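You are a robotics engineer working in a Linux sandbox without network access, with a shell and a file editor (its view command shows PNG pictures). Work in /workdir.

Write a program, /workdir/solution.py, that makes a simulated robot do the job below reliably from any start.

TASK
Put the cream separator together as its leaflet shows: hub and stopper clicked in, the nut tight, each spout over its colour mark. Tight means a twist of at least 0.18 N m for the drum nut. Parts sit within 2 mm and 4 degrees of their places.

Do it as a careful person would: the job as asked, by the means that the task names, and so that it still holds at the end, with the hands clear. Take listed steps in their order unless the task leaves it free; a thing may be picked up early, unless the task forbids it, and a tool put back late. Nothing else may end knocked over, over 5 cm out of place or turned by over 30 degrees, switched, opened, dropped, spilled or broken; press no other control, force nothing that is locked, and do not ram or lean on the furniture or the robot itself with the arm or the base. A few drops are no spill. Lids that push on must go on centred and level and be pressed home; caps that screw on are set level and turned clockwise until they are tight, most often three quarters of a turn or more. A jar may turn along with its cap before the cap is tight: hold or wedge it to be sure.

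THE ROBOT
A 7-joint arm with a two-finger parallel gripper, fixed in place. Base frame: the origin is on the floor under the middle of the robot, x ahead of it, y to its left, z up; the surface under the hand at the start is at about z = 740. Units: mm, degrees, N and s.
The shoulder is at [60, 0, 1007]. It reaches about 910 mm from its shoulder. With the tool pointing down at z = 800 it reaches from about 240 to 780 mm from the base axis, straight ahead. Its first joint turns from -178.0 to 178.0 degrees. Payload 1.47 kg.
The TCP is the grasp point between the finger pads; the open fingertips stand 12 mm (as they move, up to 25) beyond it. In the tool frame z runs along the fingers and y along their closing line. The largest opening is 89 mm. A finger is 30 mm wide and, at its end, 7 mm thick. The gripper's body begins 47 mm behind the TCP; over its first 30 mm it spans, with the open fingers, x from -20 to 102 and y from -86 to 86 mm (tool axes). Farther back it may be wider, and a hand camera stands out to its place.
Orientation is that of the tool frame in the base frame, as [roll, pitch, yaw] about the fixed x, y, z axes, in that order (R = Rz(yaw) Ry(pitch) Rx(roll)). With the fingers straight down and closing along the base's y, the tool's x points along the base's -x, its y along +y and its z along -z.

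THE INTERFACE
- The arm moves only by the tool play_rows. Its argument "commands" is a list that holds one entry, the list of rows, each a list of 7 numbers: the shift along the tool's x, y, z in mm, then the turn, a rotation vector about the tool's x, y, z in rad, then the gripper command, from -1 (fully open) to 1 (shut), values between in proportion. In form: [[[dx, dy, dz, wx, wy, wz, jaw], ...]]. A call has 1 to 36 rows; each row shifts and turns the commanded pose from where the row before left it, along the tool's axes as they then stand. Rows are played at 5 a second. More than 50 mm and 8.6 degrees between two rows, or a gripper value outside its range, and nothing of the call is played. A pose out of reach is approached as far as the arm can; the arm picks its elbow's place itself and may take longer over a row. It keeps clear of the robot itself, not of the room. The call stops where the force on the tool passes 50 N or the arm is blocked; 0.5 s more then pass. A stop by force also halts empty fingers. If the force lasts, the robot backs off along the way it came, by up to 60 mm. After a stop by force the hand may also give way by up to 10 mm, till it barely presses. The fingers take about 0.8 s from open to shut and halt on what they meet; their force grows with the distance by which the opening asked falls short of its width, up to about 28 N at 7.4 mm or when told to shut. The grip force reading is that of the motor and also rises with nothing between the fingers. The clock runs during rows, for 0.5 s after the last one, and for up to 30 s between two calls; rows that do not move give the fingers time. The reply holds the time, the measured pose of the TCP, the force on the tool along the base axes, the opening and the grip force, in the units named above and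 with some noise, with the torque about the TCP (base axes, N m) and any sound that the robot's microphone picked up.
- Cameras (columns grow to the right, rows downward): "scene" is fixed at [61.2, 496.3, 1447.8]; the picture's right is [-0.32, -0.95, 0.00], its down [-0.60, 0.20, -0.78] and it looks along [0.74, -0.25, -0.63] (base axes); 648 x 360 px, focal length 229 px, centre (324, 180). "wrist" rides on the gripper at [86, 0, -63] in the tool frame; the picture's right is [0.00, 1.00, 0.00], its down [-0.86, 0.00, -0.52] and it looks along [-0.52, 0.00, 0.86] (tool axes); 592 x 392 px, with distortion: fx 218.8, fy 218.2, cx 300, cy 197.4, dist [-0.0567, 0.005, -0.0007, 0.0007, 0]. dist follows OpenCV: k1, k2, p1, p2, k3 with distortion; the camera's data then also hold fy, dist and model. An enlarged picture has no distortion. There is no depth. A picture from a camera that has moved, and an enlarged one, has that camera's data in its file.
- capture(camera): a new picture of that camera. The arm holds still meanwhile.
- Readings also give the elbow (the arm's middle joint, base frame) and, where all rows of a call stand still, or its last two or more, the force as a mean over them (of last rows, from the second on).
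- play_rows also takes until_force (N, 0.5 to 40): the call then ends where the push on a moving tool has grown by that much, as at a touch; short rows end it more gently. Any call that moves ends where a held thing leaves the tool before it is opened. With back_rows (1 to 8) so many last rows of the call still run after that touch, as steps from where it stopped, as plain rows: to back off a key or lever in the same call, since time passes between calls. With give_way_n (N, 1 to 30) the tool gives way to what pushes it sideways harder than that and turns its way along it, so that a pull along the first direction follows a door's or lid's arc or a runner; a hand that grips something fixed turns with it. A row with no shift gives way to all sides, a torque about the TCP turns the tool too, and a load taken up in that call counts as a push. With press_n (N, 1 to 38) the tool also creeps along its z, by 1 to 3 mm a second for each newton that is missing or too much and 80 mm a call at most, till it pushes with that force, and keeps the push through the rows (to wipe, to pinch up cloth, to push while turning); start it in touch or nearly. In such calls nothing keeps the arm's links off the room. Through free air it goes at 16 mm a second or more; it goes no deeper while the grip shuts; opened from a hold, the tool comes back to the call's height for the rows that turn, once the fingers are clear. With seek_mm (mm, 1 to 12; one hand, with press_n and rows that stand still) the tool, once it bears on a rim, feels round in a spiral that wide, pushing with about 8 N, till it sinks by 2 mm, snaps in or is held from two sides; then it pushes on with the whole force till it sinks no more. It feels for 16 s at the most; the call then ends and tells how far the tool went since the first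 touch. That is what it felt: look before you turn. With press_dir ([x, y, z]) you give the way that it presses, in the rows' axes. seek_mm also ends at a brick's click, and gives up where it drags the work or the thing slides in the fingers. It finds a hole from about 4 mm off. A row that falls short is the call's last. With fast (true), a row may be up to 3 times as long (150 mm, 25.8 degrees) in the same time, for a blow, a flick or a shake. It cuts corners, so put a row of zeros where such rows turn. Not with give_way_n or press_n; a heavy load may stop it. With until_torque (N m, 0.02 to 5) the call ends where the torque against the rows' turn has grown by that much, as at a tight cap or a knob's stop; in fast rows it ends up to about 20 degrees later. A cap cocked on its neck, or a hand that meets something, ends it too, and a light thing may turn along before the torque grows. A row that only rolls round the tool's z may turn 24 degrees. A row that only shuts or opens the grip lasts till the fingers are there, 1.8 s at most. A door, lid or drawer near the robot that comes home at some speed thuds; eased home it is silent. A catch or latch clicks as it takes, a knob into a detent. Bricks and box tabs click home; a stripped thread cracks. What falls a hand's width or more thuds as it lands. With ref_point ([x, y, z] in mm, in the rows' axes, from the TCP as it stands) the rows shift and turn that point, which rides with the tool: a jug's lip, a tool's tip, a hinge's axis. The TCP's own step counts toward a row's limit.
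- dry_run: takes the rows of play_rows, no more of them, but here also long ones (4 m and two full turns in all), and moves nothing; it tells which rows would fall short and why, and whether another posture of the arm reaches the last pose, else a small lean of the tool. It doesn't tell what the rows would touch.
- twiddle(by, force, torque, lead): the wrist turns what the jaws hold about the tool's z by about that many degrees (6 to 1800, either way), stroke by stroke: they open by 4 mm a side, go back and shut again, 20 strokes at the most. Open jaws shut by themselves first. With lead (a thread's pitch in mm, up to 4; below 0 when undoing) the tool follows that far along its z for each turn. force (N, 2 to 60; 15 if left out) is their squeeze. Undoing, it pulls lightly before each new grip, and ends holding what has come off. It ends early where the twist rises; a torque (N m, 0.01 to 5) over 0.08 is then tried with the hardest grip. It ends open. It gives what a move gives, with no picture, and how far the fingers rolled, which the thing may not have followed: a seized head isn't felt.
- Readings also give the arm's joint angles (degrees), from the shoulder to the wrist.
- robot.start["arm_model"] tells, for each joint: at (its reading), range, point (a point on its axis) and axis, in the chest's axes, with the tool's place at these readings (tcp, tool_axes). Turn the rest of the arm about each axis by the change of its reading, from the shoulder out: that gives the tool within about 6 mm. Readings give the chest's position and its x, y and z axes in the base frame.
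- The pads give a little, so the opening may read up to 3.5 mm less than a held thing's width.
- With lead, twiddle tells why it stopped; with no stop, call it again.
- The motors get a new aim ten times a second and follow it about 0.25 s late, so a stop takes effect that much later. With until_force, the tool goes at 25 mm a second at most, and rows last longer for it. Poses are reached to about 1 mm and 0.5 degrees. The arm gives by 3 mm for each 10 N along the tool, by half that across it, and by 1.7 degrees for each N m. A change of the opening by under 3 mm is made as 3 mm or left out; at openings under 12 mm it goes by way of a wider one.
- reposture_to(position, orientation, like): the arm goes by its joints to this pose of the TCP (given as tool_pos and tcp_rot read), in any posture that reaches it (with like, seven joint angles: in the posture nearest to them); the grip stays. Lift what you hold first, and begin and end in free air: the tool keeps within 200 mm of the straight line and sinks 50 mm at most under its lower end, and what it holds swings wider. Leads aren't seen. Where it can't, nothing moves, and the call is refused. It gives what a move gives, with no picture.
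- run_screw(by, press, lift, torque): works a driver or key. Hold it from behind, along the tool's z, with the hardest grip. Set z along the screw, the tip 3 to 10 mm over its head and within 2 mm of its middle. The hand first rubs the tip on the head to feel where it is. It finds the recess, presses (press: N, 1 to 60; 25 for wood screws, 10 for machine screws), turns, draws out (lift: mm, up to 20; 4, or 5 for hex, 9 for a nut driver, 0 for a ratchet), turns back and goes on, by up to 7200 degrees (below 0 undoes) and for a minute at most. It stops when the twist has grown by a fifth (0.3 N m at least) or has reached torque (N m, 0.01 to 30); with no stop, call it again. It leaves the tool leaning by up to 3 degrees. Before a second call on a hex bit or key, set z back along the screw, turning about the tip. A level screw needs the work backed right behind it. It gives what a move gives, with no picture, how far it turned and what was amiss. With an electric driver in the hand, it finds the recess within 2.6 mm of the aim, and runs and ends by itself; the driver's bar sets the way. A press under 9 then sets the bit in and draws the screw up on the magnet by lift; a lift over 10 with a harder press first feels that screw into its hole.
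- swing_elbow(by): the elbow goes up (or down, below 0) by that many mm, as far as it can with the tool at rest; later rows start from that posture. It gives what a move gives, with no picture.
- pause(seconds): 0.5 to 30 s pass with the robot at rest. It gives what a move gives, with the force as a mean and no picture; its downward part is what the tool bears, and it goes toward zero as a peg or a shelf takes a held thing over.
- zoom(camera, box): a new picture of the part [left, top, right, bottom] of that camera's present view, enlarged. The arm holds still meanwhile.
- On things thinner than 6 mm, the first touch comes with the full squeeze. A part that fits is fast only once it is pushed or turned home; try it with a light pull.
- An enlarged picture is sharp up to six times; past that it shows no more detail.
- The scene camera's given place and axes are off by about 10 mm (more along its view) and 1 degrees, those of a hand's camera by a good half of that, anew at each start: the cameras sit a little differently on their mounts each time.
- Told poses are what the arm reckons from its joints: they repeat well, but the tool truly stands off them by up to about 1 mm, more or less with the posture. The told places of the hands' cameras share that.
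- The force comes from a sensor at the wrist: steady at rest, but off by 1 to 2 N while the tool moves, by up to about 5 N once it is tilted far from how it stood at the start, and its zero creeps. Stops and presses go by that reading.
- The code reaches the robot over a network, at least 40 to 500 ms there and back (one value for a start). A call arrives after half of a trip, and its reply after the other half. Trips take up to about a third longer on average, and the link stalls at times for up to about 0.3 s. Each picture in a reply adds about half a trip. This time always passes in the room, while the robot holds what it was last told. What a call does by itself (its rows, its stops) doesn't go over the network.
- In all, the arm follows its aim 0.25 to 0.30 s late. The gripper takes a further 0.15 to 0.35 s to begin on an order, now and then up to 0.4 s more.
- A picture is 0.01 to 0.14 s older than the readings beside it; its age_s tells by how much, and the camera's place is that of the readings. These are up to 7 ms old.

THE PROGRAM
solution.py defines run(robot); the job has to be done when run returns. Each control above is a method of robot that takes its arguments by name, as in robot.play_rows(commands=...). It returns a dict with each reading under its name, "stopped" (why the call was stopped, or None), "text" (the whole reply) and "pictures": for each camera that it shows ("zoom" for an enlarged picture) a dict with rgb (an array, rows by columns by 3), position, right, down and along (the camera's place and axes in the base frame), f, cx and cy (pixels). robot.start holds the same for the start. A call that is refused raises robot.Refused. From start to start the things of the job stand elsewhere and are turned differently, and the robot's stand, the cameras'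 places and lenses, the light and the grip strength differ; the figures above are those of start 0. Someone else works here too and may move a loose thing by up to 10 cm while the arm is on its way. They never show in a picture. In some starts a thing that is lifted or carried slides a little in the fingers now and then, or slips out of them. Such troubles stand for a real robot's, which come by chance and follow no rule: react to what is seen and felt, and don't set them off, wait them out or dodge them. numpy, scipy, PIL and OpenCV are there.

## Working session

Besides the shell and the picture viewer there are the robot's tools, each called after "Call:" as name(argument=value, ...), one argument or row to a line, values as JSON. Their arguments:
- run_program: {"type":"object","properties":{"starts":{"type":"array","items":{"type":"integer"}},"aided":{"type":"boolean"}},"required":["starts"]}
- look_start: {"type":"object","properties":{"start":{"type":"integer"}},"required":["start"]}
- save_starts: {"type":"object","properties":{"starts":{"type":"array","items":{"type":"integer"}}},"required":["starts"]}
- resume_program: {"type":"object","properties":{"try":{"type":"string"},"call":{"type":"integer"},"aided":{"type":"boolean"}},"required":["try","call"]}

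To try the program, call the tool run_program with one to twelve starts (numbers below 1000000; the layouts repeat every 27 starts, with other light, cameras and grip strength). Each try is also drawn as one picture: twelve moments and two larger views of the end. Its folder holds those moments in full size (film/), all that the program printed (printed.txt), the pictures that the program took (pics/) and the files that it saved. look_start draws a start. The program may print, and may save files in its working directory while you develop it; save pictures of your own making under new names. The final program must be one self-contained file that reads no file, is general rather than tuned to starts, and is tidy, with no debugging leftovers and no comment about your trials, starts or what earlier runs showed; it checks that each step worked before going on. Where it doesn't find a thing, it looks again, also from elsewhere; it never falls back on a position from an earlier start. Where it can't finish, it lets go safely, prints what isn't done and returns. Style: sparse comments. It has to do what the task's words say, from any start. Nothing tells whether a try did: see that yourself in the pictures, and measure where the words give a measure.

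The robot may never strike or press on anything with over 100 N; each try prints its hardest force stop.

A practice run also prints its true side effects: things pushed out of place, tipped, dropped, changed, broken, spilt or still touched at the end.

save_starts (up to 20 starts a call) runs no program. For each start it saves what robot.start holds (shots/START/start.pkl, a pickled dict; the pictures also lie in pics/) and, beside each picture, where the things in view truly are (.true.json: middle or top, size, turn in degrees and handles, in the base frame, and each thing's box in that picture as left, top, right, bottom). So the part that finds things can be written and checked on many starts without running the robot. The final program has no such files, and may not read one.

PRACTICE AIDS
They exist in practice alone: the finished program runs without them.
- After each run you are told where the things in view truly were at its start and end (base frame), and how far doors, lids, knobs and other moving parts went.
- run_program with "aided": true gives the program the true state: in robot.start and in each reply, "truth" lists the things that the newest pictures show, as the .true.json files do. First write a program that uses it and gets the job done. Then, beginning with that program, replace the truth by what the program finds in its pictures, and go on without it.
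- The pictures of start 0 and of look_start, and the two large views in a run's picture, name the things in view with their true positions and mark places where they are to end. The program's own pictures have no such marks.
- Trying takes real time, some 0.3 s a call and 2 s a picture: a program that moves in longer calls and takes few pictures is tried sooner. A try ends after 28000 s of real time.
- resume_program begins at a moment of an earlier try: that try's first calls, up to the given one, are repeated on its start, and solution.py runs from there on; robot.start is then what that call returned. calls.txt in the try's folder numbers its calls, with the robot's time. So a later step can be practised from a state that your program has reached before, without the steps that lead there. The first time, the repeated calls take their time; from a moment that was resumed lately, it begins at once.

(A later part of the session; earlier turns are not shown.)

```bash
cd /workdir; cat src/a_geom.py src/b_shapes.py src/f_arm.py
```

```text
"""Assembles the cream separator, finding every part with the wrist camera."""
from functools import cached_property
from itertools import product
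from typing import NamedTuple

import cv2
import numpy as np
from scipy.optimize import least_squares
from scipy.spatial.transform import Rotation

UP = np.array([0., 0., 1.])
X_AXIS, Y_AXIS = np.eye(3)[:2]
TABLE, MAT = 740., 750.


# ---------------------------------------------------------------- geometry

def unit(v):
    v = np.asarray(v, float)
    return v / np.maximum(np.linalg.norm(v, axis=-1, keepdims=True), 1e-12)


def norm(v):
    return np.linalg.norm(v, axis=-1)


def spin(rotvec):
    return Rotation.from_rotvec(rotvec).as_matrix()


def turn(axis, degrees):
    return spin(unit(axis) * np.radians(degrees))


def rotvec(R):
    return Rotation.from_matrix(R).as_rotvec()


def heading(degrees):
    a = np.radians(degrees)
    return np.stack([np.cos(a), np.sin(a), 0 * a], -1)


def bearing(v):
    return np.degrees(np.arctan2(v[..., 1], v[..., 0]))


def wrap(degrees):
    return (degrees + 180) % 360 - 180


def angle(a, b):
    return np.degrees(np.arccos(np.clip(np.sum(unit(a) * unit(b), -1), -1, 1)))


def at_height(p, z):
    return np.array([p[0], p[1], z], float)


def swing(a, b):
    """The shortest rotation that takes direction a to direction b."""
    axis = np.cross(a, b)
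    if norm(axis) < 1e-9:
        axis = np.cross(a, X_AXIS if abs(a[0]) < .9 else Y_AXIS)
    return turn(axis, angle(a, b))


def tool_down(yaw, pitch=0.):
    """Fingers down with the camera toward `yaw`, then leaning by `pitch` to point that way."""
    x = heading(yaw)
    return np.c_[x, np.cross(-UP, x), -UP] @ turn(Y_AXIS, pitch)


class Pose:
    def __init__(self, p=(0, 0, 0), R=np.eye(3)):
        self.p, self.R = np.array(p, float), np.array(R, float)

    @property
    def axis(self):
        return self.R[:, 2]

    @property
    def tilt(self):
        return float(angle(self.axis, UP))

    def __call__(self, points):
        return np.asarray(points, float) @ self.R.T + self.p

    def __mul__(self, other):
        return Pose(self(other.p), self.R @ other.R)

    def local(self, points):
        return (np.asarray(points, float) - self.p) @ self.R

    def inverse(self):
        return Pose(-self.p @ self.R, self.R.T)

    def shifted(self, d):
        return Pose(self.p + d, self.R)

    def turned(self, R, about):
        return Pose(about + R @ (self.p - about), R @ self.R)


def corners(boxes):
    return np.stack([boxes[:, [i, j, k], [0, 1, 2]] for i in (0, 1) for j in (0, 1) for k in (0, 1)], 1)


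def box_distance(points, boxes):
    """Signed distance of each point from the nearest of the boxes (low and high corner)."""
    p = points[..., None, :]
    d = np.maximum(boxes[:, 0] - p, p - boxes[:, 1])
    return (norm(np.maximum(d, 0)) + np.minimum(d.max(-1), 0)).min(-1)


def boxes_block(boxes, points, eye):
    """Whether any box lies on the line from each point to the eye."""
    d = eye - points
    d = np.where(np.abs(d) < 1e-9, 1e-9, d)[:, None]
    a, b = (boxes[:, 0] - points[:, None]) / d, (boxes[:, 1] - points[:, None]) / d
    near, far = np.minimum(a, b).max(-1), np.maximum(a, b).min(-1)
    return ((near < far) & (far > 0) & (near < 1)).any(1)


# ---------------------------------------------------------------- shapes of the parts

class Shape:
    """A body of revolution, given by its section (radius, height), counter-clockwise, and bars fixed to it."""

    def __init__(self, name, colour, section, bars=(), bar_frame=Pose(), rests=(0,)):
        self.name, self.colour, self.rests = name, colour, rests
        self.bars, self.bar_frame = np.array(bars, float).reshape(-1, 2, 3), bar_frame
        self.has_chute = bool(bars and section)
        self.a = np.array(section, float).reshape(-1, 2)
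        self.b = np.roll(self.a, -1, 0)
        self.normal = unit((self.b - self.a)[:, ::-1] * [1, -1])
        self.radius, self.height = self.a.max(0) if section else np.abs(self.bars).max((0, 1))[::2]
        self.middle = np.array([0, 0, self.height / 2])
        self.extent = np.hypot(self.radius, self.height / 2)
        self.step = np.clip(self.radius / 9, 2, 5)
        rows = [*self._round_creases(), *self._bar_creases()]
        self.crease, self.tangent, *self.faces, self.bend = map(np.array, zip(*rows))
        self.skin, self.skin_normal = self._make_skin(self.step * 1.6)
        self.cloud = self._make_cloud()
        self.bounds = np.array([[self.cloud.min(0), self.cloud.max(0)]])
        self.girth = np.array([self.a[self.a[:, 1] >= z - 1, 0].max(initial=0) for z in range(int(self.height) + 1)])
        self.sketches = None

    def _round_creases(self):
        """Points on the creases: place, direction, the two faces' normals and the angle between them."""
        for (r, z), m, n in zip(self.a, np.roll(self.normal, 1, 0), self.normal):
            bend = np.degrees(np.arctan2(m[0] * n[1] - m[1] * n[0], m @ n))
            if r > 0 and abs(bend) > 12:
                for out in heading(np.linspace(0, 360, int(max(16, 2 * np.pi * r / self.step)), endpoint=False)):
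                    yield out * r + UP * z, np.cross(UP, out), out * m[0] + UP * m[1], out * n[0] + UP * n[1], bend

    def _bar_creases(self):
        axes = self.bar_frame.R.T
        for box, k, i, j in product(self.bars, range(3), (0, 1), (0, 1)):
            length = box[1, k] - box[0, k]
            count = int(length / (self.step + length / 60) + .4)
            for t in (np.arange(count) + .5) / max(count, 1):
                p = np.roll([box[0, k] + t * length, box[i, k - 2], box[j, k - 1]], k)
                yield self.bar_frame(p), axes[k], axes[k - 2] * (2 * i - 1), axes[k - 1] * (2 * j - 1), 90.

    def _make_skin(self, step):
        points, normals = [np.zeros((0, 3))], [np.zeros((0, 3))]
        for a, b, n in zip(self.a, self.b, self.normal):
            count = int(norm(b - a) / step + .7)
            for r, z in a + (b - a) * ((np.arange(count) + .5) / max(count, 1))[:, None]:
                if r > 0:
                    out = heading(np.linspace(0, 360, int(2 * np.pi * r / step) + 3)[1:])
                    points.append(out * r + UP * z)
                    normals.append(out * n[0] + UP * n[1])
        return np.vstack(points), np.vstack(normals)

    def _make_cloud(self):
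        points = np.vstack([self.crease[self.bend > 0], self.skin])
        return points[np.unique(np.round(points / (1.5 * self.step)), axis=0, return_index=True)[1]]

    def blocks(self, points, eye):
        """Whether the body lies between each point and the eye (both in its own frame)."""
        d = eye - points
        nr, nz = self.normal.T
        gap = np.sum(self.normal * self.a, 1) - nz * points[:, 2:]
        slope = nz * d[:, 2:]
        A = nr ** 2 * np.sum(d[:, :2] ** 2, 1)[:, None] - slope ** 2
        B = nr ** 2 * np.sum(d[:, :2] * points[:, :2], 1)[:, None] + gap * slope
        C = nr ** 2 * np.sum(points[:, :2] ** 2, 1)[:, None] - gap ** 2
        root = np.sqrt(np.maximum(B * B - A * C, 0))
        t = (np.stack([root, -root]) - B) / np.where(np.abs(A) < 1e-9, 1e-9, A)
        r = np.hypot(points[:, :1] + t * d[:, :1], points[:, 1:2] + t * d[:, 1:2]) - self.a[:, 0]
        z = points[:, 2:] + t * d[:, 2:] - self.a[:, 1]
        along = z * nr - r * nz
        on = (np.abs(r * nr + z * nz) < .01) & (along >= 0) & (along <= norm(self.b - self.a))
        hit = (on & (t > 0) & (t < 1)).any((0, 2))
        return hit | boxes_block(self.bars, self.bar_frame.local(points), self.bar_frame.local(eye))

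    def edges(self, eye):
        """Points, directions and weights of the edges that show from the eye."""
        front = [np.sum(f * (eye - self.crease), 1) > 0 for f in self.faces]
        outline = (front[0] != front[1]) & (self.bend > 0)
        keep = outline | (front[0] & front[1] & (np.abs(self.bend) > 30))
        inner = np.where(self.bend > 0, .5, .2) * np.minimum(np.abs(self.bend) / 90, 1) ** 2
        points, tangents = [self.crease[keep]], [self.tangent[keep]]
        lifts, weights = [unit(self.faces[0] + self.faces[1])[keep]], [np.where(outline, 1, inner)[keep]]
        for a, b, n in zip(self.a, self.b, self.normal):
            count = int(norm(b - a) / self.step + .3)
            cosine = n @ (a - [0, eye[2]]) / max(n[0] * np.hypot(eye[0], eye[1]), 1e-9)
            if count and n[0] > .05 and abs(cosine) < 1:
                rz = a + (b - a) * ((np.arange(count) + .5) / count)[:, None]
                for side in (-1, 1):
                    out = heading(bearing(eye) + side * np.degrees(np.arccos(cosine)))
                    points.append(out * rz[:, :1] + UP * rz[:, 1:])
                    tangents.append(np.tile(UP * n[0] - out * n[1], (count, 1)))
                    lifts.append(np.tile(out * n[0] + UP * n[1], (count, 1)))
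                    weights.append(np.ones(count))
        points, tangents, lifts, weights = map(np.concatenate, (points, tangents, lifts, weights))
        keep = ~self.blocks(points + .2 * lifts, eye)
        return points[keep], tangents[keep], weights[keep]

    def surface(self, eye):
        points = (self.skin + .2 * self.skin_normal)[np.sum(self.skin_normal * unit(eye - self.skin), 1) > .3]
        points = points[::len(points) // 120 + 1]
        return points[~self.blocks(points, eye)]

    def sketch(self, degrees):
        """A few edge points, their directions and surface points, as seen that far off the axis."""
        if self.sketches is None:
            rows = []
            for a in np.radians(np.arange(3, 180, 6)):
                eye = self.middle + 350 * np.array([np.sin(a), 0, np.cos(a)])
                (p, t, w), skin = self.edges(eye), self.surface(eye)
                w = np.cumsum(w * (norm(p[:, :2]) < self.radius + .1) * norm(np.cross(t, unit(eye - p))))
                pick = np.searchsorted(w, (np.arange(44) + .5) / 44 * w[-1])
                spread = np.linspace(0, len(skin) - 1, 16).astype(int)
                rows.append(np.vstack([p[pick], p[pick] + .5 * t[pick], skin[spread]]) - self.middle)
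            self.sketches = np.float32(rows)
        return self.sketches[np.minimum(degrees // 6, 29).astype(int)]

    def lowest(self, R):
        """Height of the lowest point over the body's origin, for an orientation."""
        return np.min(self.a[:, 1] * R[2, 2] - self.a[:, 0] * np.sqrt(max(1 - R[2, 2] ** 2, 0)))


SPIGOT = [(50.3, 6), (50.3, 0), (52.2, 0), (54.1, 2), (54.1, 6.3), (57.5, 6.3)]
SPOUT = [(36, 6)] + SPIGOT + [(57.5, 42), (54.7, 42), (54.7, 9), (38.5, 9), (38.5, 20.3), (36, 20.3)]
CHUTE = [[(0, 7.7, 0), (56, 9.9, 14.3)], [(0, -9.9, 0), (56, -7.7, 14.3)]], Pose((56, 0, 10.5), turn(Y_AXIS, 6))
CONE = [(23.5, 0), (25, 0), (25, 2.8), (13, 16.2), (12, 16.2)]

HOUSING = Shape('housing', 'red', [
    (0, 0), (76, 0), (76, 6.2), (57.6, 80), (57.6, 95.7), (55, 95.7), (55, 78), (10, 78), (10, 84),
    (4, 84), (4, 99), (3, 100), (0, 100)])
HUB = Shape('hub', 'grey', [
    (4.2, 16), (4.2, 1), (5, 0), (31, 0), (31, 8), (25.8, 8), (25.8, 9.8), (12, 9.8), (12, 23.7), (8.9, 23.7),
    (8.9, 60), (7.8, 60), (7.8, 80), (0, 80), (0, 16)], rests=(0, 108))
GASKET = Shape('gasket', 'red', [(27, 0), (31, 0), (31, 4), (27, 4)])
DISC = Shape('cone disc', 'grey', CONE + [(12, 18), (9.6, 18), (9.6, 13.9), (12, 13.9)])
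NECKED = Shape('long necked disc', 'blue', CONE + [(12, 24), (9.6, 24), (9.6, 13.9), (12, 13.9)])
HOOD = Shape('hood', 'grey', [
    (27.7, 0), (31.1, 0), (31.1, 30), (17.1, 45), (17.1, 54), (13.6, 54), (13.6, 44), (27.7, 29)])
NUT = Shape('nut', 'yellow', [(8.6, 0), (17, 0), (17, 12), (8.6, 12)])
SKIM = Shape('skim milk spout', 'grey', SPOUT, *CHUTE)
CREAM = Shape('cream spout', 'yellow', SPOUT, *CHUTE)
CHAMBER = Shape('float chamber', 'grey', [(0, 6)] + SPIGOT + [
    (57.5, 32), (54.7, 32), (54.7, 9), (28.5, 9), (28.5, 15), (26.2, 15), (26.2, 9), (0, 9)])
FLOAT = Shape('float', 'red', [(0, 0), (21, 0), (24, 3), (24, 13), (21, 16), (0, 16)])
BOWL = Shape('milk bowl', 'grey', [(0, 6)] + SPIGOT + [
    (80, 46.5), (80, 66), (77, 66), (77, 47.5), (55, 9), (10.8, 9), (10.8, 25), (5.8, 25), (5.8, 9), (0, 9)])
STOPPER = Shape('stopper', 'blue', [
    (0, 0), (4, 0), (5.3, 2), (5.3, 12), (8.2, 12), (8.2, 16), (5.2, 16), (5.2, 50), (8, 50), (11, 53), (11, 67),
    (8, 70), (0, 70)], rests=(0, 90))
PEG = Shape('peg', 'warm', [(0, 0), (12, 0), (12, 21), (7, 21), (7, 27), (0, 27)])
PEGS = [(x, -10.5, 0) for x in (-129, -43, 43, 129)] + [(x, -111, 0) for x in (-129, -43)]
SLAB = [(-164.5, -159.5, -10), (164.5, 159.5, 0)]
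BOARDS = [Shape('drum board', 'green', (), [SLAB, [(26, -144, 0), (32, -78, 8)], [(54, -144, 0), (60, -78, 8)]]),
          Shape('spout board', 'green', (), [SLAB, [(121, -34, 0), (149, -6, 15)]])]



# ---------------------------------------------------------------- the arm

FULLY_OPEN = 88.8


class Kinematics:
    """The arm's joints, for telling beforehand which poses it reaches."""

    def __init__(self, start):
        model = start['arm_model']
        self.rest, self.limits = np.radians(model['at']), np.radians(model['range'])
        self.points, self.axes = np.array(model['point']) + start['chest position'], unit(model['axis'])
        self.tool = reported_pose(start)
        self.cross = np.cross(np.eye(3)[None], self.axes[:, None])
        self.shoulder = self.points[0]

    def forward(self, q):
        R, t = np.tile(np.eye(3), (len(q), 1, 1)), np.zeros((len(q), 3))
        points, axes = [], []
        for point, axis, K, a in zip(self.points, self.axes, self.cross, (q - self.rest).T[..., None, None]):
            points.append(R @ point + t)
            axes.append(R @ axis)
            R = R @ (np.eye(3) + np.sin(a) * K + (1 - np.cos(a)) * (K @ K))
            t = points[-1] - R @ point
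        return R @ self.tool.p + t, R @ self.tool.R, np.stack(points, 1), np.stack(axes, 1)

    def solve(self, p, R, q=None):
        """Joint angles for the poses, elbow up, and how ill each suits the arm (inf: out of reach)."""
        p, R = np.reshape(p, (-1, 3)), np.reshape(R, (-1, 3, 3))
        fresh = q is None
        if fresh:
            q = np.tile(np.radians([0., 10, 0, 100, 0, 80, 0]), (len(p), 1))
            q[:, 0] = np.radians(bearing(p - 240 * R[:, :, 2] - self.shoulder))
            q[:, 6] = q[:, 0] - np.arctan2(R[:, 1, 0] + R[:, 0, 1], R[:, 0, 0] - R[:, 1, 1])
        q, free = np.array(q, float).reshape(-1, 7), [0, 1, 3, 4, 5, 6]
        for _ in range(24):
            now, axes_now, points, axes = self.forward(q)
            error = np.c_[p - now, 250 * rotvec(R @ axes_now.transpose(0, 2, 1))]
            J = np.concatenate([np.cross(axes, now[:, None] - points), 250 * axes], 2)[:, free]
            step = np.linalg.solve(J @ J.transpose(0, 2, 1) + 100 * np.eye(6), J @ error[..., None])[..., 0]
            q[:, free] += step * np.minimum(1, .4 / (np.abs(step).max(1, keepdims=True) + 1e-9))
            q[:, :6] = np.clip(q[:, :6], *self.limits[:6].T)
        if fresh:
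            q[:, 6] = np.radians(wrap(np.degrees(q[:, 6])))
        a = np.degrees(q)
        strain = sum(np.maximum(x, 0) ** 2 for x in (
            (np.abs(a[:, 6]) - 135) / 22, (a[:, 3] - 128) / 14, (35 - a[:, 3]) / 15, (np.abs(a[:, 4]) - 70) / 30,
            (22 - a[:, 5]) / 12, (a[:, 5] - 125) / 20, (190 - norm((points[:, 4] - self.shoulder)[:, :2])) / 50))
        return q, np.where((norm(error) < 1) & (np.abs(a[:, 6]) < 168), strain, np.inf)

    def reach(self, poses):
        return self.solve([pose.p for pose in poses], [pose.R for pose in poses])

    def links(self, q):
        return self.forward(q[None])[2][0]


class Arm:
    def __init__(self, robot):
        self.robot = robot
        self.kinematics = Kinematics(robot.start)
        self.jaw, self.clicks = -1., 0
        self.note(robot.start)

    def note(self, reply):
        self.pose, self.opening = reported_pose(reply), reply['grip_width']
        self.joints = np.radians(reply['joint angles'])
        self.force = np.array(reply.get('mean force', reply['wrist_force']), float)
        self.twist = reply['wrist_torque'][2]
        self.stopped = reply['stopped']
        self.clicks += any(line.startswith('heard') and ('snap' in line or 'click' in line)
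                           for line in reply['text'].splitlines())

    def rows(self, poses, step, degrees=8.):
        rows, here = [], self.pose
        for pose in poses:
            twist = rotvec(here.R.T @ pose.R)
            count = int(max(norm(pose.p - here.p) / step, np.degrees(norm(twist)) / degrees)) + 1
            for i in range(count):
                shift = (pose.p - here.p) @ here.R @ spin(twist * i / count) / count
                rows.append([*shift, *twist / count, self.jaw])
            here = pose
        return rows

    def play(self, rows, **options):
        """Plays the rows; tells whether they ran to their end."""
        for i in range(0, len(rows), 36):
            self.note(self.robot.play_rows(commands=[np.array(rows[i:i + 36], float).tolist()], **options))
            if self.stopped:
                break
        return not self.stopped

    def move(self, *poses, step=20.):
        return self.play(self.rows(poses, step))

    def shift(self, d):
        return self.move(self.pose.shifted(d), step=10.)

    def feel(self, *poses, force=3., step=2.):
        """Moves slowly until the tool meets something; tells whether it did."""
        return not self.play(self.rows(poses, step, 2.), until_force=force)

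    def rest(self, rows=1, **options):
        self.play([[0, 0, 0, 0, 0, 0, self.jaw]] * rows, **options)

    def grip(self, opening):
        self.jaw = float(np.clip(1 - 2 * opening / FULLY_OPEN, -1, 1))
        for _ in range(3):
            self.rest()
            if not self.stopped:
                break

    def jump(self, pose, joints):
        angles = Rotation.from_matrix(pose.R).as_euler('xyz', degrees=True)
        try:
            self.note(self.robot.reposture_to(
                position=pose.p.tolist(), orientation=angles.tolist(), like=np.degrees(joints).tolist()))
        except self.robot.Refused:
            return False
        return not self.stopped
```

```bash
cd /workdir; cat src/c_vision.py src/d_detect.py
```

```text
# ---------------------------------------------------------------- pictures and edge fitting

def finger_tip(opening):
    """How far the finger tips stand beyond the TCP."""
    return np.sqrt(55. ** 2 - (opening / 2 - 9) ** 2) - 30.04


def hand_boxes(opening):
    """The gripper in the tool frame: four boxes for the fingers' ends, then the rest."""
    y, z = opening / 2, finger_tip(opening)
    pairs = [[(-15, y, z - 39), (15, y + 7, z)], [(-8, y + 7, z - 39), (8, y + 13, z - 9)],
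             [(-14, y - 1, z - 58), (14, y + 19, z - 39)], [(-7, y + 19, z - 70), (7, y + 31, z - 47)],
             [(-7, y + 31, z - 105), (7, y + 43, z - 58)], [(-14, min(y, 16), -50), (14, y + 5, z - 52)]]
    boxes = []
    for low, high in pairs:
        boxes += [[low, high], [(low[0], -high[1], low[2]), (high[0], -low[1], high[2])]]
    boxes += [[(-22, -51, -90), (22, 51, -47)], [(-32, -51, -175), (32, 51, -90)],
              [(-52, -19, -115), (-22, 19, -73)], [(72, -17, -95), (112, 17, -55)],
              [(30, -8, -125), (80, 8, -85)], [(-44, -44, -290), (44, 44, -175)]]
    return np.array(boxes, float)


def ramp(x, low, high):
    return np.clip((x - low) / (high - low), 0, 1)


def sample(image, uv):
    count = np.size(uv) // 2
    flat = np.zeros((count // 256 + 1, 256, 2), np.float32)
    flat.reshape(-1, 2)[:count] = np.reshape(uv, (-1, 2))
    out = cv2.remap(image, flat, None, cv2.INTER_LINEAR, borderMode=cv2.BORDER_REPLICATE)
    return out.reshape(-1, *image.shape[2:])[:count].reshape(np.shape(uv)[:-1] + image.shape[2:])


class Camera:
    """The wrist camera's place on the tool: as told, and the correction found for it."""

    def __init__(self, start):
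        self.picture = start['pictures']['wrist']
        self.told = reported_pose(start).inverse() * picture_pose(self.picture)
        self.fix = Pose()

    @property
    def mount(self):
        return self.told * self.fix

    def box(self, tool, points, most=6.):
        """The part of the camera's picture that holds the points."""
        pic = self.picture
        h, w = pic['rgb'].shape[:2]
        p = (tool * self.mount).local(points)
        xy = np.clip(p[:, :2] / np.maximum(p[:, 2:], 1), -1.6, 1.6)
        r = np.sum(xy ** 2, 1, keepdims=True)
        uv = xy * (1 + pic['dist'][0] * r + pic['dist'][1] * r * r) * pic['f'] + [pic['cx'], pic['cy']]
        low, high = np.clip(uv.min(0), 0, [w, h]), np.clip(uv.max(0), 0, [w, h])
        half = np.array([w, h]) / 2 * max(1 / most, np.max((high - low) / [w, h]))
        centre = np.clip((low + high) / 2, half, [w, h] - half)
        return [int(round(x)) for x in (*(centre - half), *(centre + half))]


def reported_pose(reply):
    return Pose(reply['tool_pos'], Rotation.from_euler('xyz', reply['tcp_rot'], degrees=True).as_matrix())


def picture_pose(pic):
    axes = np.c_[pic['right'], pic['down'], pic['along']]
    return Pose(pic['position'], Rotation.from_matrix(axes).as_matrix())


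class View:
    def __init__(self, pic, camera, opening):
        self.camera, self.rgb = camera, np.asarray(pic['rgb'], np.float32)
        self.told = picture_pose(pic)
        self.tool = self.told * camera.told.inverse()
        self.f, self.centre = pic['f'], np.array([pic['cx'], pic['cy']]) - .5
        self.size = np.array(self.rgb.shape[1::-1])
        self.hand = hand_boxes(opening)[:13] + np.array([-1.2, 1.2])[:, None]
        self.smooth = cv2.GaussianBlur(self.rgb, (0, 0), .9)
        self.spread = {}
        self.grain = max(1., 2.5 * float(np.median(norm(self.smooth[:, 2:] - self.smooth[:, :-2]))) / 2)

    @property
    def pose(self):
        return self.told * self.camera.fix

    @cached_property
    def clear(self):
        """Where the gripper does not hide the scene."""
        mask = np.ones(self.rgb.shape[:2], np.float32)
        for box in self.tool(corners(self.hand)):
            box = box[self.pose.local(box)[:, 2] > 5]
            if len(box) > 2:
                cv2.fillConvexPoly(mask, cv2.convexHull(np.int32(self.project(box))), 0)
        return cv2.copyMakeBorder(cv2.erode(mask, np.ones((5, 5)))[2:-2, 2:-2], 2, 2, 2, 2, cv2.BORDER_CONSTANT)

    @cached_property
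    def colours(self):
        """How much each pixel is of each colour; "warm" is wood and yellow alike."""
        a, b = np.moveaxis(np.log((self.smooth[..., ::2] + 22) / (self.smooth[..., 1:2] + 22)), -1, 0)
        red, blue = ramp(a + .2 * b, .26, .4), ramp(b - a, .1, .35)
        green = ramp(-a - .1 * b, -.02, .05) * (1 - blue)
        warm = ramp(a - .25 * b, .3, .4) * (1 - red)
        grey = (1 - red) * (1 - blue) * (1 - green) * (1 - warm)
        yellow = warm * (1 - .6 * ramp(a + .2 * b, .12, .2))
        names = 'red', 'blue', 'green', 'grey', 'yellow', 'warm'
        return dict(zip(names, np.float32([red, blue, green, grey, yellow, warm]) * self.clear))

    def directions(self, blur):
        """The picture's edges as vectors of twice their angle, spread over some pixels."""
        if blur not in self.spread:
            gy, gx = np.gradient(self.smooth, axis=(0, 1))
            xx, xy, yy = (np.sum(g, -1) for g in (gx * gx, gx * gy, gy * gy))
            field = np.dstack([yy - xx, -2 * xy]) / (xx + yy + (3 * self.grain) ** 2)[..., None]
            self.spread[blur] = np.dstack([cv2.GaussianBlur(field * self.clear[..., None], (0, 0), blur), self.clear])
        return self.spread[blur]

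    def likeness(self, shape, axis, middles):
        """For many places at once: the edges and the colour that agree with the shape, and the share in view."""
        camera = self.pose
        ray = camera.p - middles
        side = unit(np.cross(axis, ray))
        frames = np.stack([np.cross(side, axis), side, np.broadcast_to(axis, side.shape)], 1) @ camera.R
        q = shape.sketch(angle(ray, axis)) @ np.float32(frames) + np.float32(camera.local(middles))[:, None]
        uv = q[..., :2] / np.maximum(q[..., 2:], 1) * np.float32(self.f) + np.float32(self.centre)
        x, y = np.moveaxis(uv[:, 44:88] - uv[:, :44], -1, 0)
        found = sample(self.directions(max(1, round(2 * np.median(self.f / norm(ray))))), uv[:, :44])
        edges = (found[..., 0] * (x * x - y * y) + found[..., 1] * 2 * x * y) / (x * x + y * y + 1e-9)
        seen = found[..., 2].mean(1)
        return np.array([edges.mean(1), sample(self.colours[shape.colour], uv[:, 88:]).mean(1), seen]) * (seen > .4)

    def tint(self, shape, pose, others=()):
        """The colour's agreement at each visible spot of the shape's surface."""
        p = pose(shape.surface(pose.local(self.pose.p)))
        p = p[self.shows(p, others)]
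        return sample(self.colours[shape.colour], self.project(p))

    def project(self, points):
        p = self.pose.local(points)
        return p[..., :2] / np.maximum(p[..., 2:], 1) * self.f + self.centre

    def ray(self, uv):
        xy = (np.asarray(uv, float) - self.centre) / self.f
        return np.concatenate([xy, np.ones_like(xy[..., :1])], -1) @ self.pose.R.T

    def on_level(self, uv, z):
        d, eye = self.ray(uv), self.pose.p
        return eye + d * ((z - eye[2]) / np.minimum(d[..., 2:], -1e-3))

    def scale(self, point):
        return self.f / max(self.pose.local(point)[2], 20)

    def shows(self, points, others=()):
        uv, eye = self.project(points), self.pose.p
        seen = np.all((uv > 3) & (uv < self.size - 4), 1) & (self.pose.local(points)[:, 2] > 10)
        seen &= ~boxes_block(self.hand, self.tool.local(points), self.tool.local(eye))
        for shape, pose in others:
            offset, rays = pose(shape.middle) - eye, unit(points - eye)
            near = seen & (offset @ offset - (rays @ offset) ** 2 < shape.extent ** 2)
            if near.any():
                seen[near] = ~shape.blocks(pose.local(points[near]), pose.local(eye))
        return seen

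    def outline(self, shape, pose, others=()):
        """The shape's visible edges: points, pixels, normals in the picture and weights."""
        p, t, w = shape.edges(pose.local(self.pose.p))
        p, t = pose(p), t @ pose.R.T
        seen = self.shows(p, others)
        p, t, w = p[seen], t[seen], w[seen]
        uv = self.project(p)
        along = self.project(p + .1 * t) - uv
        length = np.minimum(norm(along) / (.1 * self.scale(pose(shape.middle))), 1)
        return p, uv, unit(along[:, ::-1] * [1, -1]), w * length

    def nearest_edge(self, uv, normal, reach):
        """For each pixel, the offset along its normal to the likeliest edge, and its clarity."""
        steps = np.arange(-int(reach) - 3, int(reach) + 4.)
        side = normal[:, None, ::-1] * [-1.5, 1.5]
        line = uv[:, None] + normal[:, None] * steps[:, None]
        left, middle, right = (sample(self.smooth, line + k * side) for k in (-1, 0, 1))
        mean = (left + middle + right) / 3
        across = norm(mean[:, 2:] - mean[:, :-2]) / 2
        along = norm(right - left)[:, 1:-1] / 3
        before, here, after = across[:, :-2], across[:, 1:-1], across[:, 2:]
        peak = (here >= before) & (here > after) & (here > 1.7 * along[:, 1:-1])
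        offset = steps[2:-2] + .5 * (before - after) / np.minimum(before - 2 * here + after, -1e-6)
        clarity = peak * here ** 2 / (here ** 2 + (2 * self.grain) ** 2)
        merit = clarity * here ** .3 * np.exp(-np.minimum((offset / reach) ** 2, 30))
        best = np.arange(len(uv)), merit.argmax(1)
        return np.where(peak[best], offset[best], 0), clarity[best]

    def misfit(self, shape, pose, reach, others=()):
        """Edge points, the directions in which they are measured, their errors (mm) and weights."""
        p, uv, normal, w = self.outline(shape, pose, others)
        if len(p) < 3:
            return np.zeros((0, 3)), np.zeros((0, 3)), np.zeros(0), np.zeros(0), np.zeros(0)
        camera = self.pose
        offset, clarity = self.nearest_edge(uv, normal, max(reach * self.scale(pose(shape.middle)), 1.8))
        q = camera.local(p)
        direction = np.c_[normal, -np.sum(normal * q[:, :2], 1) / q[:, 2]] @ camera.R.T
        return p, direction, offset * q[:, 2] / self.f, w, clarity


def robust(error, reach):
    return 1 / (1 + (error / (.5 * reach)) ** 2) ** 2


def fit(parts, pose, views, reach, slack, others=(), frame=np.eye(3)):
    """Draws a rigid group of (shape, place) onto the edges in the views; returns its pose and the share found.

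    `slack` is how far it is expected to move: mm along the axes of `frame`, then degrees of tilt and of spin.
    """
    first, pivot = pose, np.mean([place(shape.middle) for shape, place in parts], 0)
    stiff, own = np.zeros((6, 6)), np.outer(pose.axis, pose.axis)
    stiff[:3, :3] = frame @ np.diag(1 / np.square(slack[:3])) @ frame.T
    stiff[3:, 3:] = (np.eye(3) - own) / np.radians(slack[3]) ** 2 + own / np.radians(slack[4]) ** 2
    for now in (reach, reach, .6 * reach, .4 * reach, max(.25 * reach, .6), .6):
        centre, placed = pose(pivot), [(shape, pose * place) for shape, place in parts]
        rows = [v.misfit(*part, now, [*others, *placed[:i], *placed[i + 1:]])
                for v in views for i, part in enumerate(placed)]
        p, d, error, w, clarity = map(np.concatenate, zip(*rows))
        if len(p) < 12:
            return pose, 0.
        J = np.c_[d, np.cross(p - centre, d)]
        moved = np.r_[centre - first(pivot), rotvec(pose.R @ first.R.T)]
        x = np.zeros(6)
        for spread in (2, 1, .7):
            k = w * clarity * robust(error - J @ x, max(spread * now, .6)) / max(now, .8) ** 2
            x = np.linalg.solve(J.T @ (J * k[:, None]) + stiff, J.T @ (k * error) - stiff @ moved)
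        pose = pose.turned(spin(x[3:]), centre).shifted(x[:3])
    near = max(.45, .7 / max(v.scale(centre) for v in views))
    return pose, float(np.sum(w * clarity * np.exp(-((error - J @ x) / near) ** 2 / 2)) / (w.sum() + 3))


# ---------------------------------------------------------------- finding things

class Thing:
    def __init__(self, shape, pose, score=0., views=()):
        self.shape, self.pose, self.score, self.views = shape, pose, score, list(views)

    @property
    def middle(self):
        return self.pose(self.shape.middle)

    @property
    def cloud(self):
        return self.pose(self.shape.cloud)

    def __iter__(self):
        return iter((self.shape, self.pose))

    def overlaps(self, other):
        """Whether the two would take up the same room, or one would be a detail of the other."""
        small, big = sorted((self, other), key=lambda t: t.shape.extent)
        if norm(small.middle - big.middle) > small.shape.extent + big.shape.extent + 50:
            return False
        if GASKET in (small.shape, big.shape) and {small.shape, big.shape} & {DISC, NECKED, NUT}:
            return False
        p = big.pose.local(small.cloud)
        inside = norm(p[:, :2]) < big.shape.girth[np.clip(p[:, 2], 0, big.shape.height).astype(int)] - 1
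        if big.shape.has_chute:
            inside |= (np.abs(p[:, 0] - 85) < 28) & (np.abs(p[:, 1]) < 10)
        return np.mean(inside & (p[:, 2] > -6) & (p[:, 2] < big.shape.height + 6)) > .2


def level_grid(centre, reach, step=4.):
    x = np.arange(-reach, reach + step, step)
    return np.stack([*np.meshgrid(x, x), np.zeros((len(x), len(x)))], -1) + centre


def colour_share(colour, views, points, blur=1):
    """For points on a grid, the share of the views that show the colour there."""
    uvs = [v.project(points) for v in views]
    shown = sum(sample(v.colours[colour], uv) for v, uv in zip(views, uvs))
    seen = sum(sample(v.clear, uv) for v, uv in zip(views, uvs))
    return cv2.blur(shown, (blur, blur)) / (cv2.blur(seen, (blur, blur)) + .1)


def guesses(shape, views, grid, rests, count, allowed=True):
    """The likeliest rough poses of a shape that rests at about the grid's level."""
    size = int(shape.extent / norm(grid[0, 1] - grid[0, 0])) * 2 + 1
    share = colour_share(shape.colour, views, grid + UP * min(shape.height / 2, shape.radius), size)
    spots = grid[allowed & (share > (.06 if shape is GASKET else .14))]
    near = [sample(v.clear, v.project(spots)) > 0 for v in views]
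    if shape.radius > 40:
        near = [v.shows(spots + UP * shape.height) | n for v, n in zip(views, near)]
    rows = []
    for tilt in rests if len(spots) else ():
        for yaw in range(0, 360, 15) if tilt % 180 else (0,):
            R = turn(UP, yaw) @ turn(Y_AXIS, tilt)
            for lift in (0,) if tilt % 180 else (-4, 4, 12):
                middles = spots + UP * (lift + shape.middle @ R[2] - shape.lowest(R))
                total = np.zeros((3, len(spots)))
                for view, some in zip(views, near):
                    if some.any():
                        total[:, some] += view.likeness(shape, R[:, 2], middles[some])
                score = np.maximum(total[0], 0) * (total[1] + .1 * total[2]) / (total[2] + .4) ** 2
                rows += [(score[i], middles[i], R) for i in np.argsort(-score)[:40 * count]]
    found = []
    for score, middle, R in sorted(rows, key=lambda row: -row[0]):
        if found and (len(found) == count or score < .25 * found[0].score):
            break
        if all(norm(middle - t.middle) > .6 * shape.extent or angle(R[:, 2], t.pose.axis) > 50 for t in found):
            found.append(Thing(shape, Pose(middle - R @ shape.middle, R), score))
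    return found


def judge(shape, pose, views, others=(), reach=4., slack=(15, 15, 8, 25), frame=np.eye(3)):
    """The shape fitted to the views, scored by edges and colour."""
    pose, share = fit([(shape, Pose())], pose, views, reach, (*slack, .02), others, frame)
    tint = np.concatenate([v.tint(shape, pose, others) for v in views])
    return Thing(shape, pose, share * ramp(tint.sum() / (len(tint) + 1), -.15, .55), views)


def best_of(things):
    return max(things, key=lambda thing: thing.score)


def polish(shape, pose, views, others, slack, frame=np.eye(3), tries=30):
    """Fits from many starts near the pose, since neighbouring edges are easily taken for one another."""
    random = np.random.default_rng(0)
    best = judge(shape, pose, views, others, 2.5, slack, frame)
    ray = frame @ (unit(pose(shape.middle) - views[0].pose.p) @ frame * np.minimum(np.array(slack[:3]) / 3, 1))
    for i in range(3 * tries):
        if i >= tries and best.score > .62:
            break
        start, size = (best.pose, .5) if i % 2 else (pose, 1.)
        x = size * random.normal(size=6)
        start = start.shifted(frame @ (x[:3] * slack[:3] / 3) + 5 * x[3] * ray)
        start = start.turned(spin(start.R[:, :2] @ np.radians(.6 * slack[3] * x[4:])), start(shape.middle))
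        best = max(best, judge(shape, start, views, others, 2.5 * size, slack, frame),
                   key=lambda thing: thing.score - .008 * norm(thing.middle - pose(shape.middle)))
    return best


def aim_chute(thing, views, others=(), span=12.):
    """Turns a spout about its axis to where its chute shows; tells whether it does show."""
    step = max(span / 45, .5)

    def evidence(pose):
        rows = [v.misfit(thing.shape, pose, 1.2 * step, others) for v in views]
        edges = sum(np.sum((w * c * robust(e, 2 * step))[norm(pose.local(p)[:, :2]) > 60]) for p, _, e, w, c in rows)
        bed = pose([(x, y, 14) for x in range(62, 110, 6) for y in (-7, 0, 7)])
        tint = np.concatenate([sample(v.colours[thing.shape.colour], v.project(bed[v.shows(bed)])) for v in views])
        return edges * tint.sum() / (len(tint) + 1)

    poses = [thing.pose * Pose(R=turn(UP, a)) for a in np.arange(-span, span + step, step)]
    scores = np.convolve([evidence(pose) for pose in poses], [.25, .5, .25], 'same')
    if scores.max() < 5:
        return False
    thing.pose = poses[np.argmax(scores)]
    return step == .5 or aim_chute(thing, views, others)


def settle(thing, views, others=(), levels=(TABLE, MAT, MAT + 8), tries=0):
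    """Fits a thing as standing on one of the levels, and as leaning any way; keeps the best."""
    shape, pose = thing
    poses = [pose] + [pose.turned(turn(heading(a), 16), thing.middle) for a in range(0, 360, 72)]
    leaning = best_of([judge(shape, start, views, others) for start in poses])
    fits = [leaning, polish(shape, leaning.pose, views, others, (6, 6, 6, 8), tries=tries)] if tries else [leaning]
    for z in levels if leaning.pose.tilt < 25 else ():
        for start in (thing, leaning):
            upright = Pose(at_height(start.middle, z), swing(start.pose.axis, UP) @ start.pose.R)
            fits.append(judge(shape, upright, views, others, slack=(15, 15, .05, .03)))
            fits[-1].score *= 1.07
    best = best_of(fits)
    best.pose = Pose(best.pose.p, swing(pose.axis, best.pose.axis) @ pose.R)
    return best


def views_of(thing, views, most=3):
    """The views that show most of a thing."""
    worth = [v.shows(thing.cloud[::9]).mean() ** 2 * v.scale(thing.middle) for v in views]
    return [views[i] for i in np.argsort(worth)[::-1][:most] if worth[i] > .3 * max(worth)]


def detect(shapes, views, grid, known=(), rests=None, allowed=True):
    """Finds the shapes (one entry for each thing sought) among the known things."""
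    candidates = []
    for shape in dict.fromkeys(shapes):
        for guess in guesses(shape, views, grid, rests or shape.rests, 2 * shapes.count(shape) + 3, allowed):
            good = views_of(guess, views)
            if good and not any(guess.overlaps(t) for t in known):
                thing = settle(guess, good, known)
                if shape.has_chute:
                    shown = aim_chute(thing, good, known, 180.)
                    thing = settle(thing, good, known)
                    thing.score *= 1 if shown else .6
                candidates.append(thing)
    found, left = [], list(shapes)
    for thing in sorted(candidates, key=lambda t: -t.score * t.shape.extent ** .3):
        if thing.shape in left and thing.score > .15 and not any(thing.overlaps(t) for t in (*known, *found)):
            found.append(thing)
            left.remove(thing.shape)
    return found


def find_boards(views, shoulder):
    """The two green boards, left one first, each with its y axis pointing away from the robot."""
    grid = level_grid(at_height(shoulder, MAT), 950, 3.)
    mask = cv2.morphologyEx(np.uint8(colour_share('green', views, grid) > .42), cv2.MORPH_OPEN, np.ones((4, 4)))
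    count, labels = cv2.connectedComponents(cv2.morphologyEx(mask, cv2.MORPH_CLOSE, np.ones((13, 13))))
    boards = []
    for label in range(1, count):
        centre, size, yaw = cv2.minAreaRect(np.float32(grid[labels == label][:, :2]))
        if 285 < min(size) and max(size) < 370:
            boards.append((at_height(centre, MAT), yaw))
    if len(boards) != 2:
        return []
    boards.sort(key=lambda board: -bearing(board[0] - shoulder))
    along = bearing(boards[1][0] - boards[0][0])
    return [Pose(p, turn(UP, along + (yaw - along + 45) % 90 - 45)) for p, yaw in boards]


def find_border(board, side, views):
    """Where the table's wood ends on one side of a board, as a frame whose y axis points beyond."""
    strip = np.c_[np.arange(-200, 201, 8.), np.zeros(51), np.full(51, TABLE - MAT)]
    lines = [board * Pose(R=turn(UP, side + yaw)) * Pose((0, y, 0))
             for y in range(185, 400, 3) for yaw in np.arange(-14, 14.1, 1.5)]
    before, beyond = (np.array([line(strip + [0, y, 0]) for line in lines]) for y in (-5, 5))
    score = sum(sample(v.colours['warm'], v.project(before)) * sample(v.colours['grey'], v.project(beyond))
                for v in views)
    return lines[int(np.argmax(np.minimum(score, 2).sum(1)))].shifted(UP * (TABLE - MAT))


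def find_mark(colour, base, views, others):
    """The bearing of the triangle of that colour on the housing's side, or None."""
    bearings, z = np.arange(0, 360, .25), np.arange(28., 70.)[:, None]
    out = heading(bearings)
    points = base.p + out * np.interp(z, (6, 80), (75.8, 57.8))[..., None] + UP * z[..., None]
    off = np.abs(wrap(bearings))
    half = np.where(z < 42, 18.5, .54 * (66.5 - z))
    inside, around, tip = off < half, (off >= half) & (off < np.maximum(half, 0) + 7), (off < half - 1) & (z > 44)

    def over(mask, values):
        spectrum = np.sum(np.fft.rfft(mask) * np.fft.rfft(values), 0)
        return np.fft.irfft(spectrum) / mask.sum()

    score = np.zeros(len(bearings))
    for view in views:
        seen = view.shows(points.reshape(-1, 3), others).reshape(points.shape[:2])
        seen &= np.sum(unit(view.pose.p - points) * (out + .24 * UP), -1) > .25
        red, own = (sample(view.colours[name], view.project(points)) for name in ('red', colour))
        contrast = over(around, red * seen) + over(inside, (1 - red) * seen) - 1
        score = np.maximum(score, contrast * (over(tip, own * seen) > .4))
    peak = bearings[np.argmax(score)]
    top = np.maximum(score - score.max() + .05, 0) * (np.abs(wrap(bearings - peak)) < 5)
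    return peak + top @ wrap(bearings - peak) / top.sum() if score.max() > .55 else None


def calibrate(camera, sightings):
    """Corrects the camera's place from sightings (view, housing's top in the camera's frame) of the housing."""
    def errors(x):
        fix, rows = Pose(x[:3], spin(x[3:6] / 200)), []
        for view, seen in sightings:
            d, ray = (view.told * fix).local(x[6:] + UP * 90) - seen, unit(seen)
            rows.append(d - .75 * ray * (ray @ d))
        return np.r_[np.ravel(rows), x[:6] * .03, (x[8] - TABLE) * .5]

    view, seen = sightings[-1]
    x = least_squares(errors, np.r_[np.zeros(6), at_height(view.pose(seen), TABLE)], loss='cauchy', f_scale=.6).x
    camera.fix = Pose(x[:3], spin(x[3:6] / 200))
    return x[6:], norm(errors(x)[:-7].reshape(-1, 3))
```

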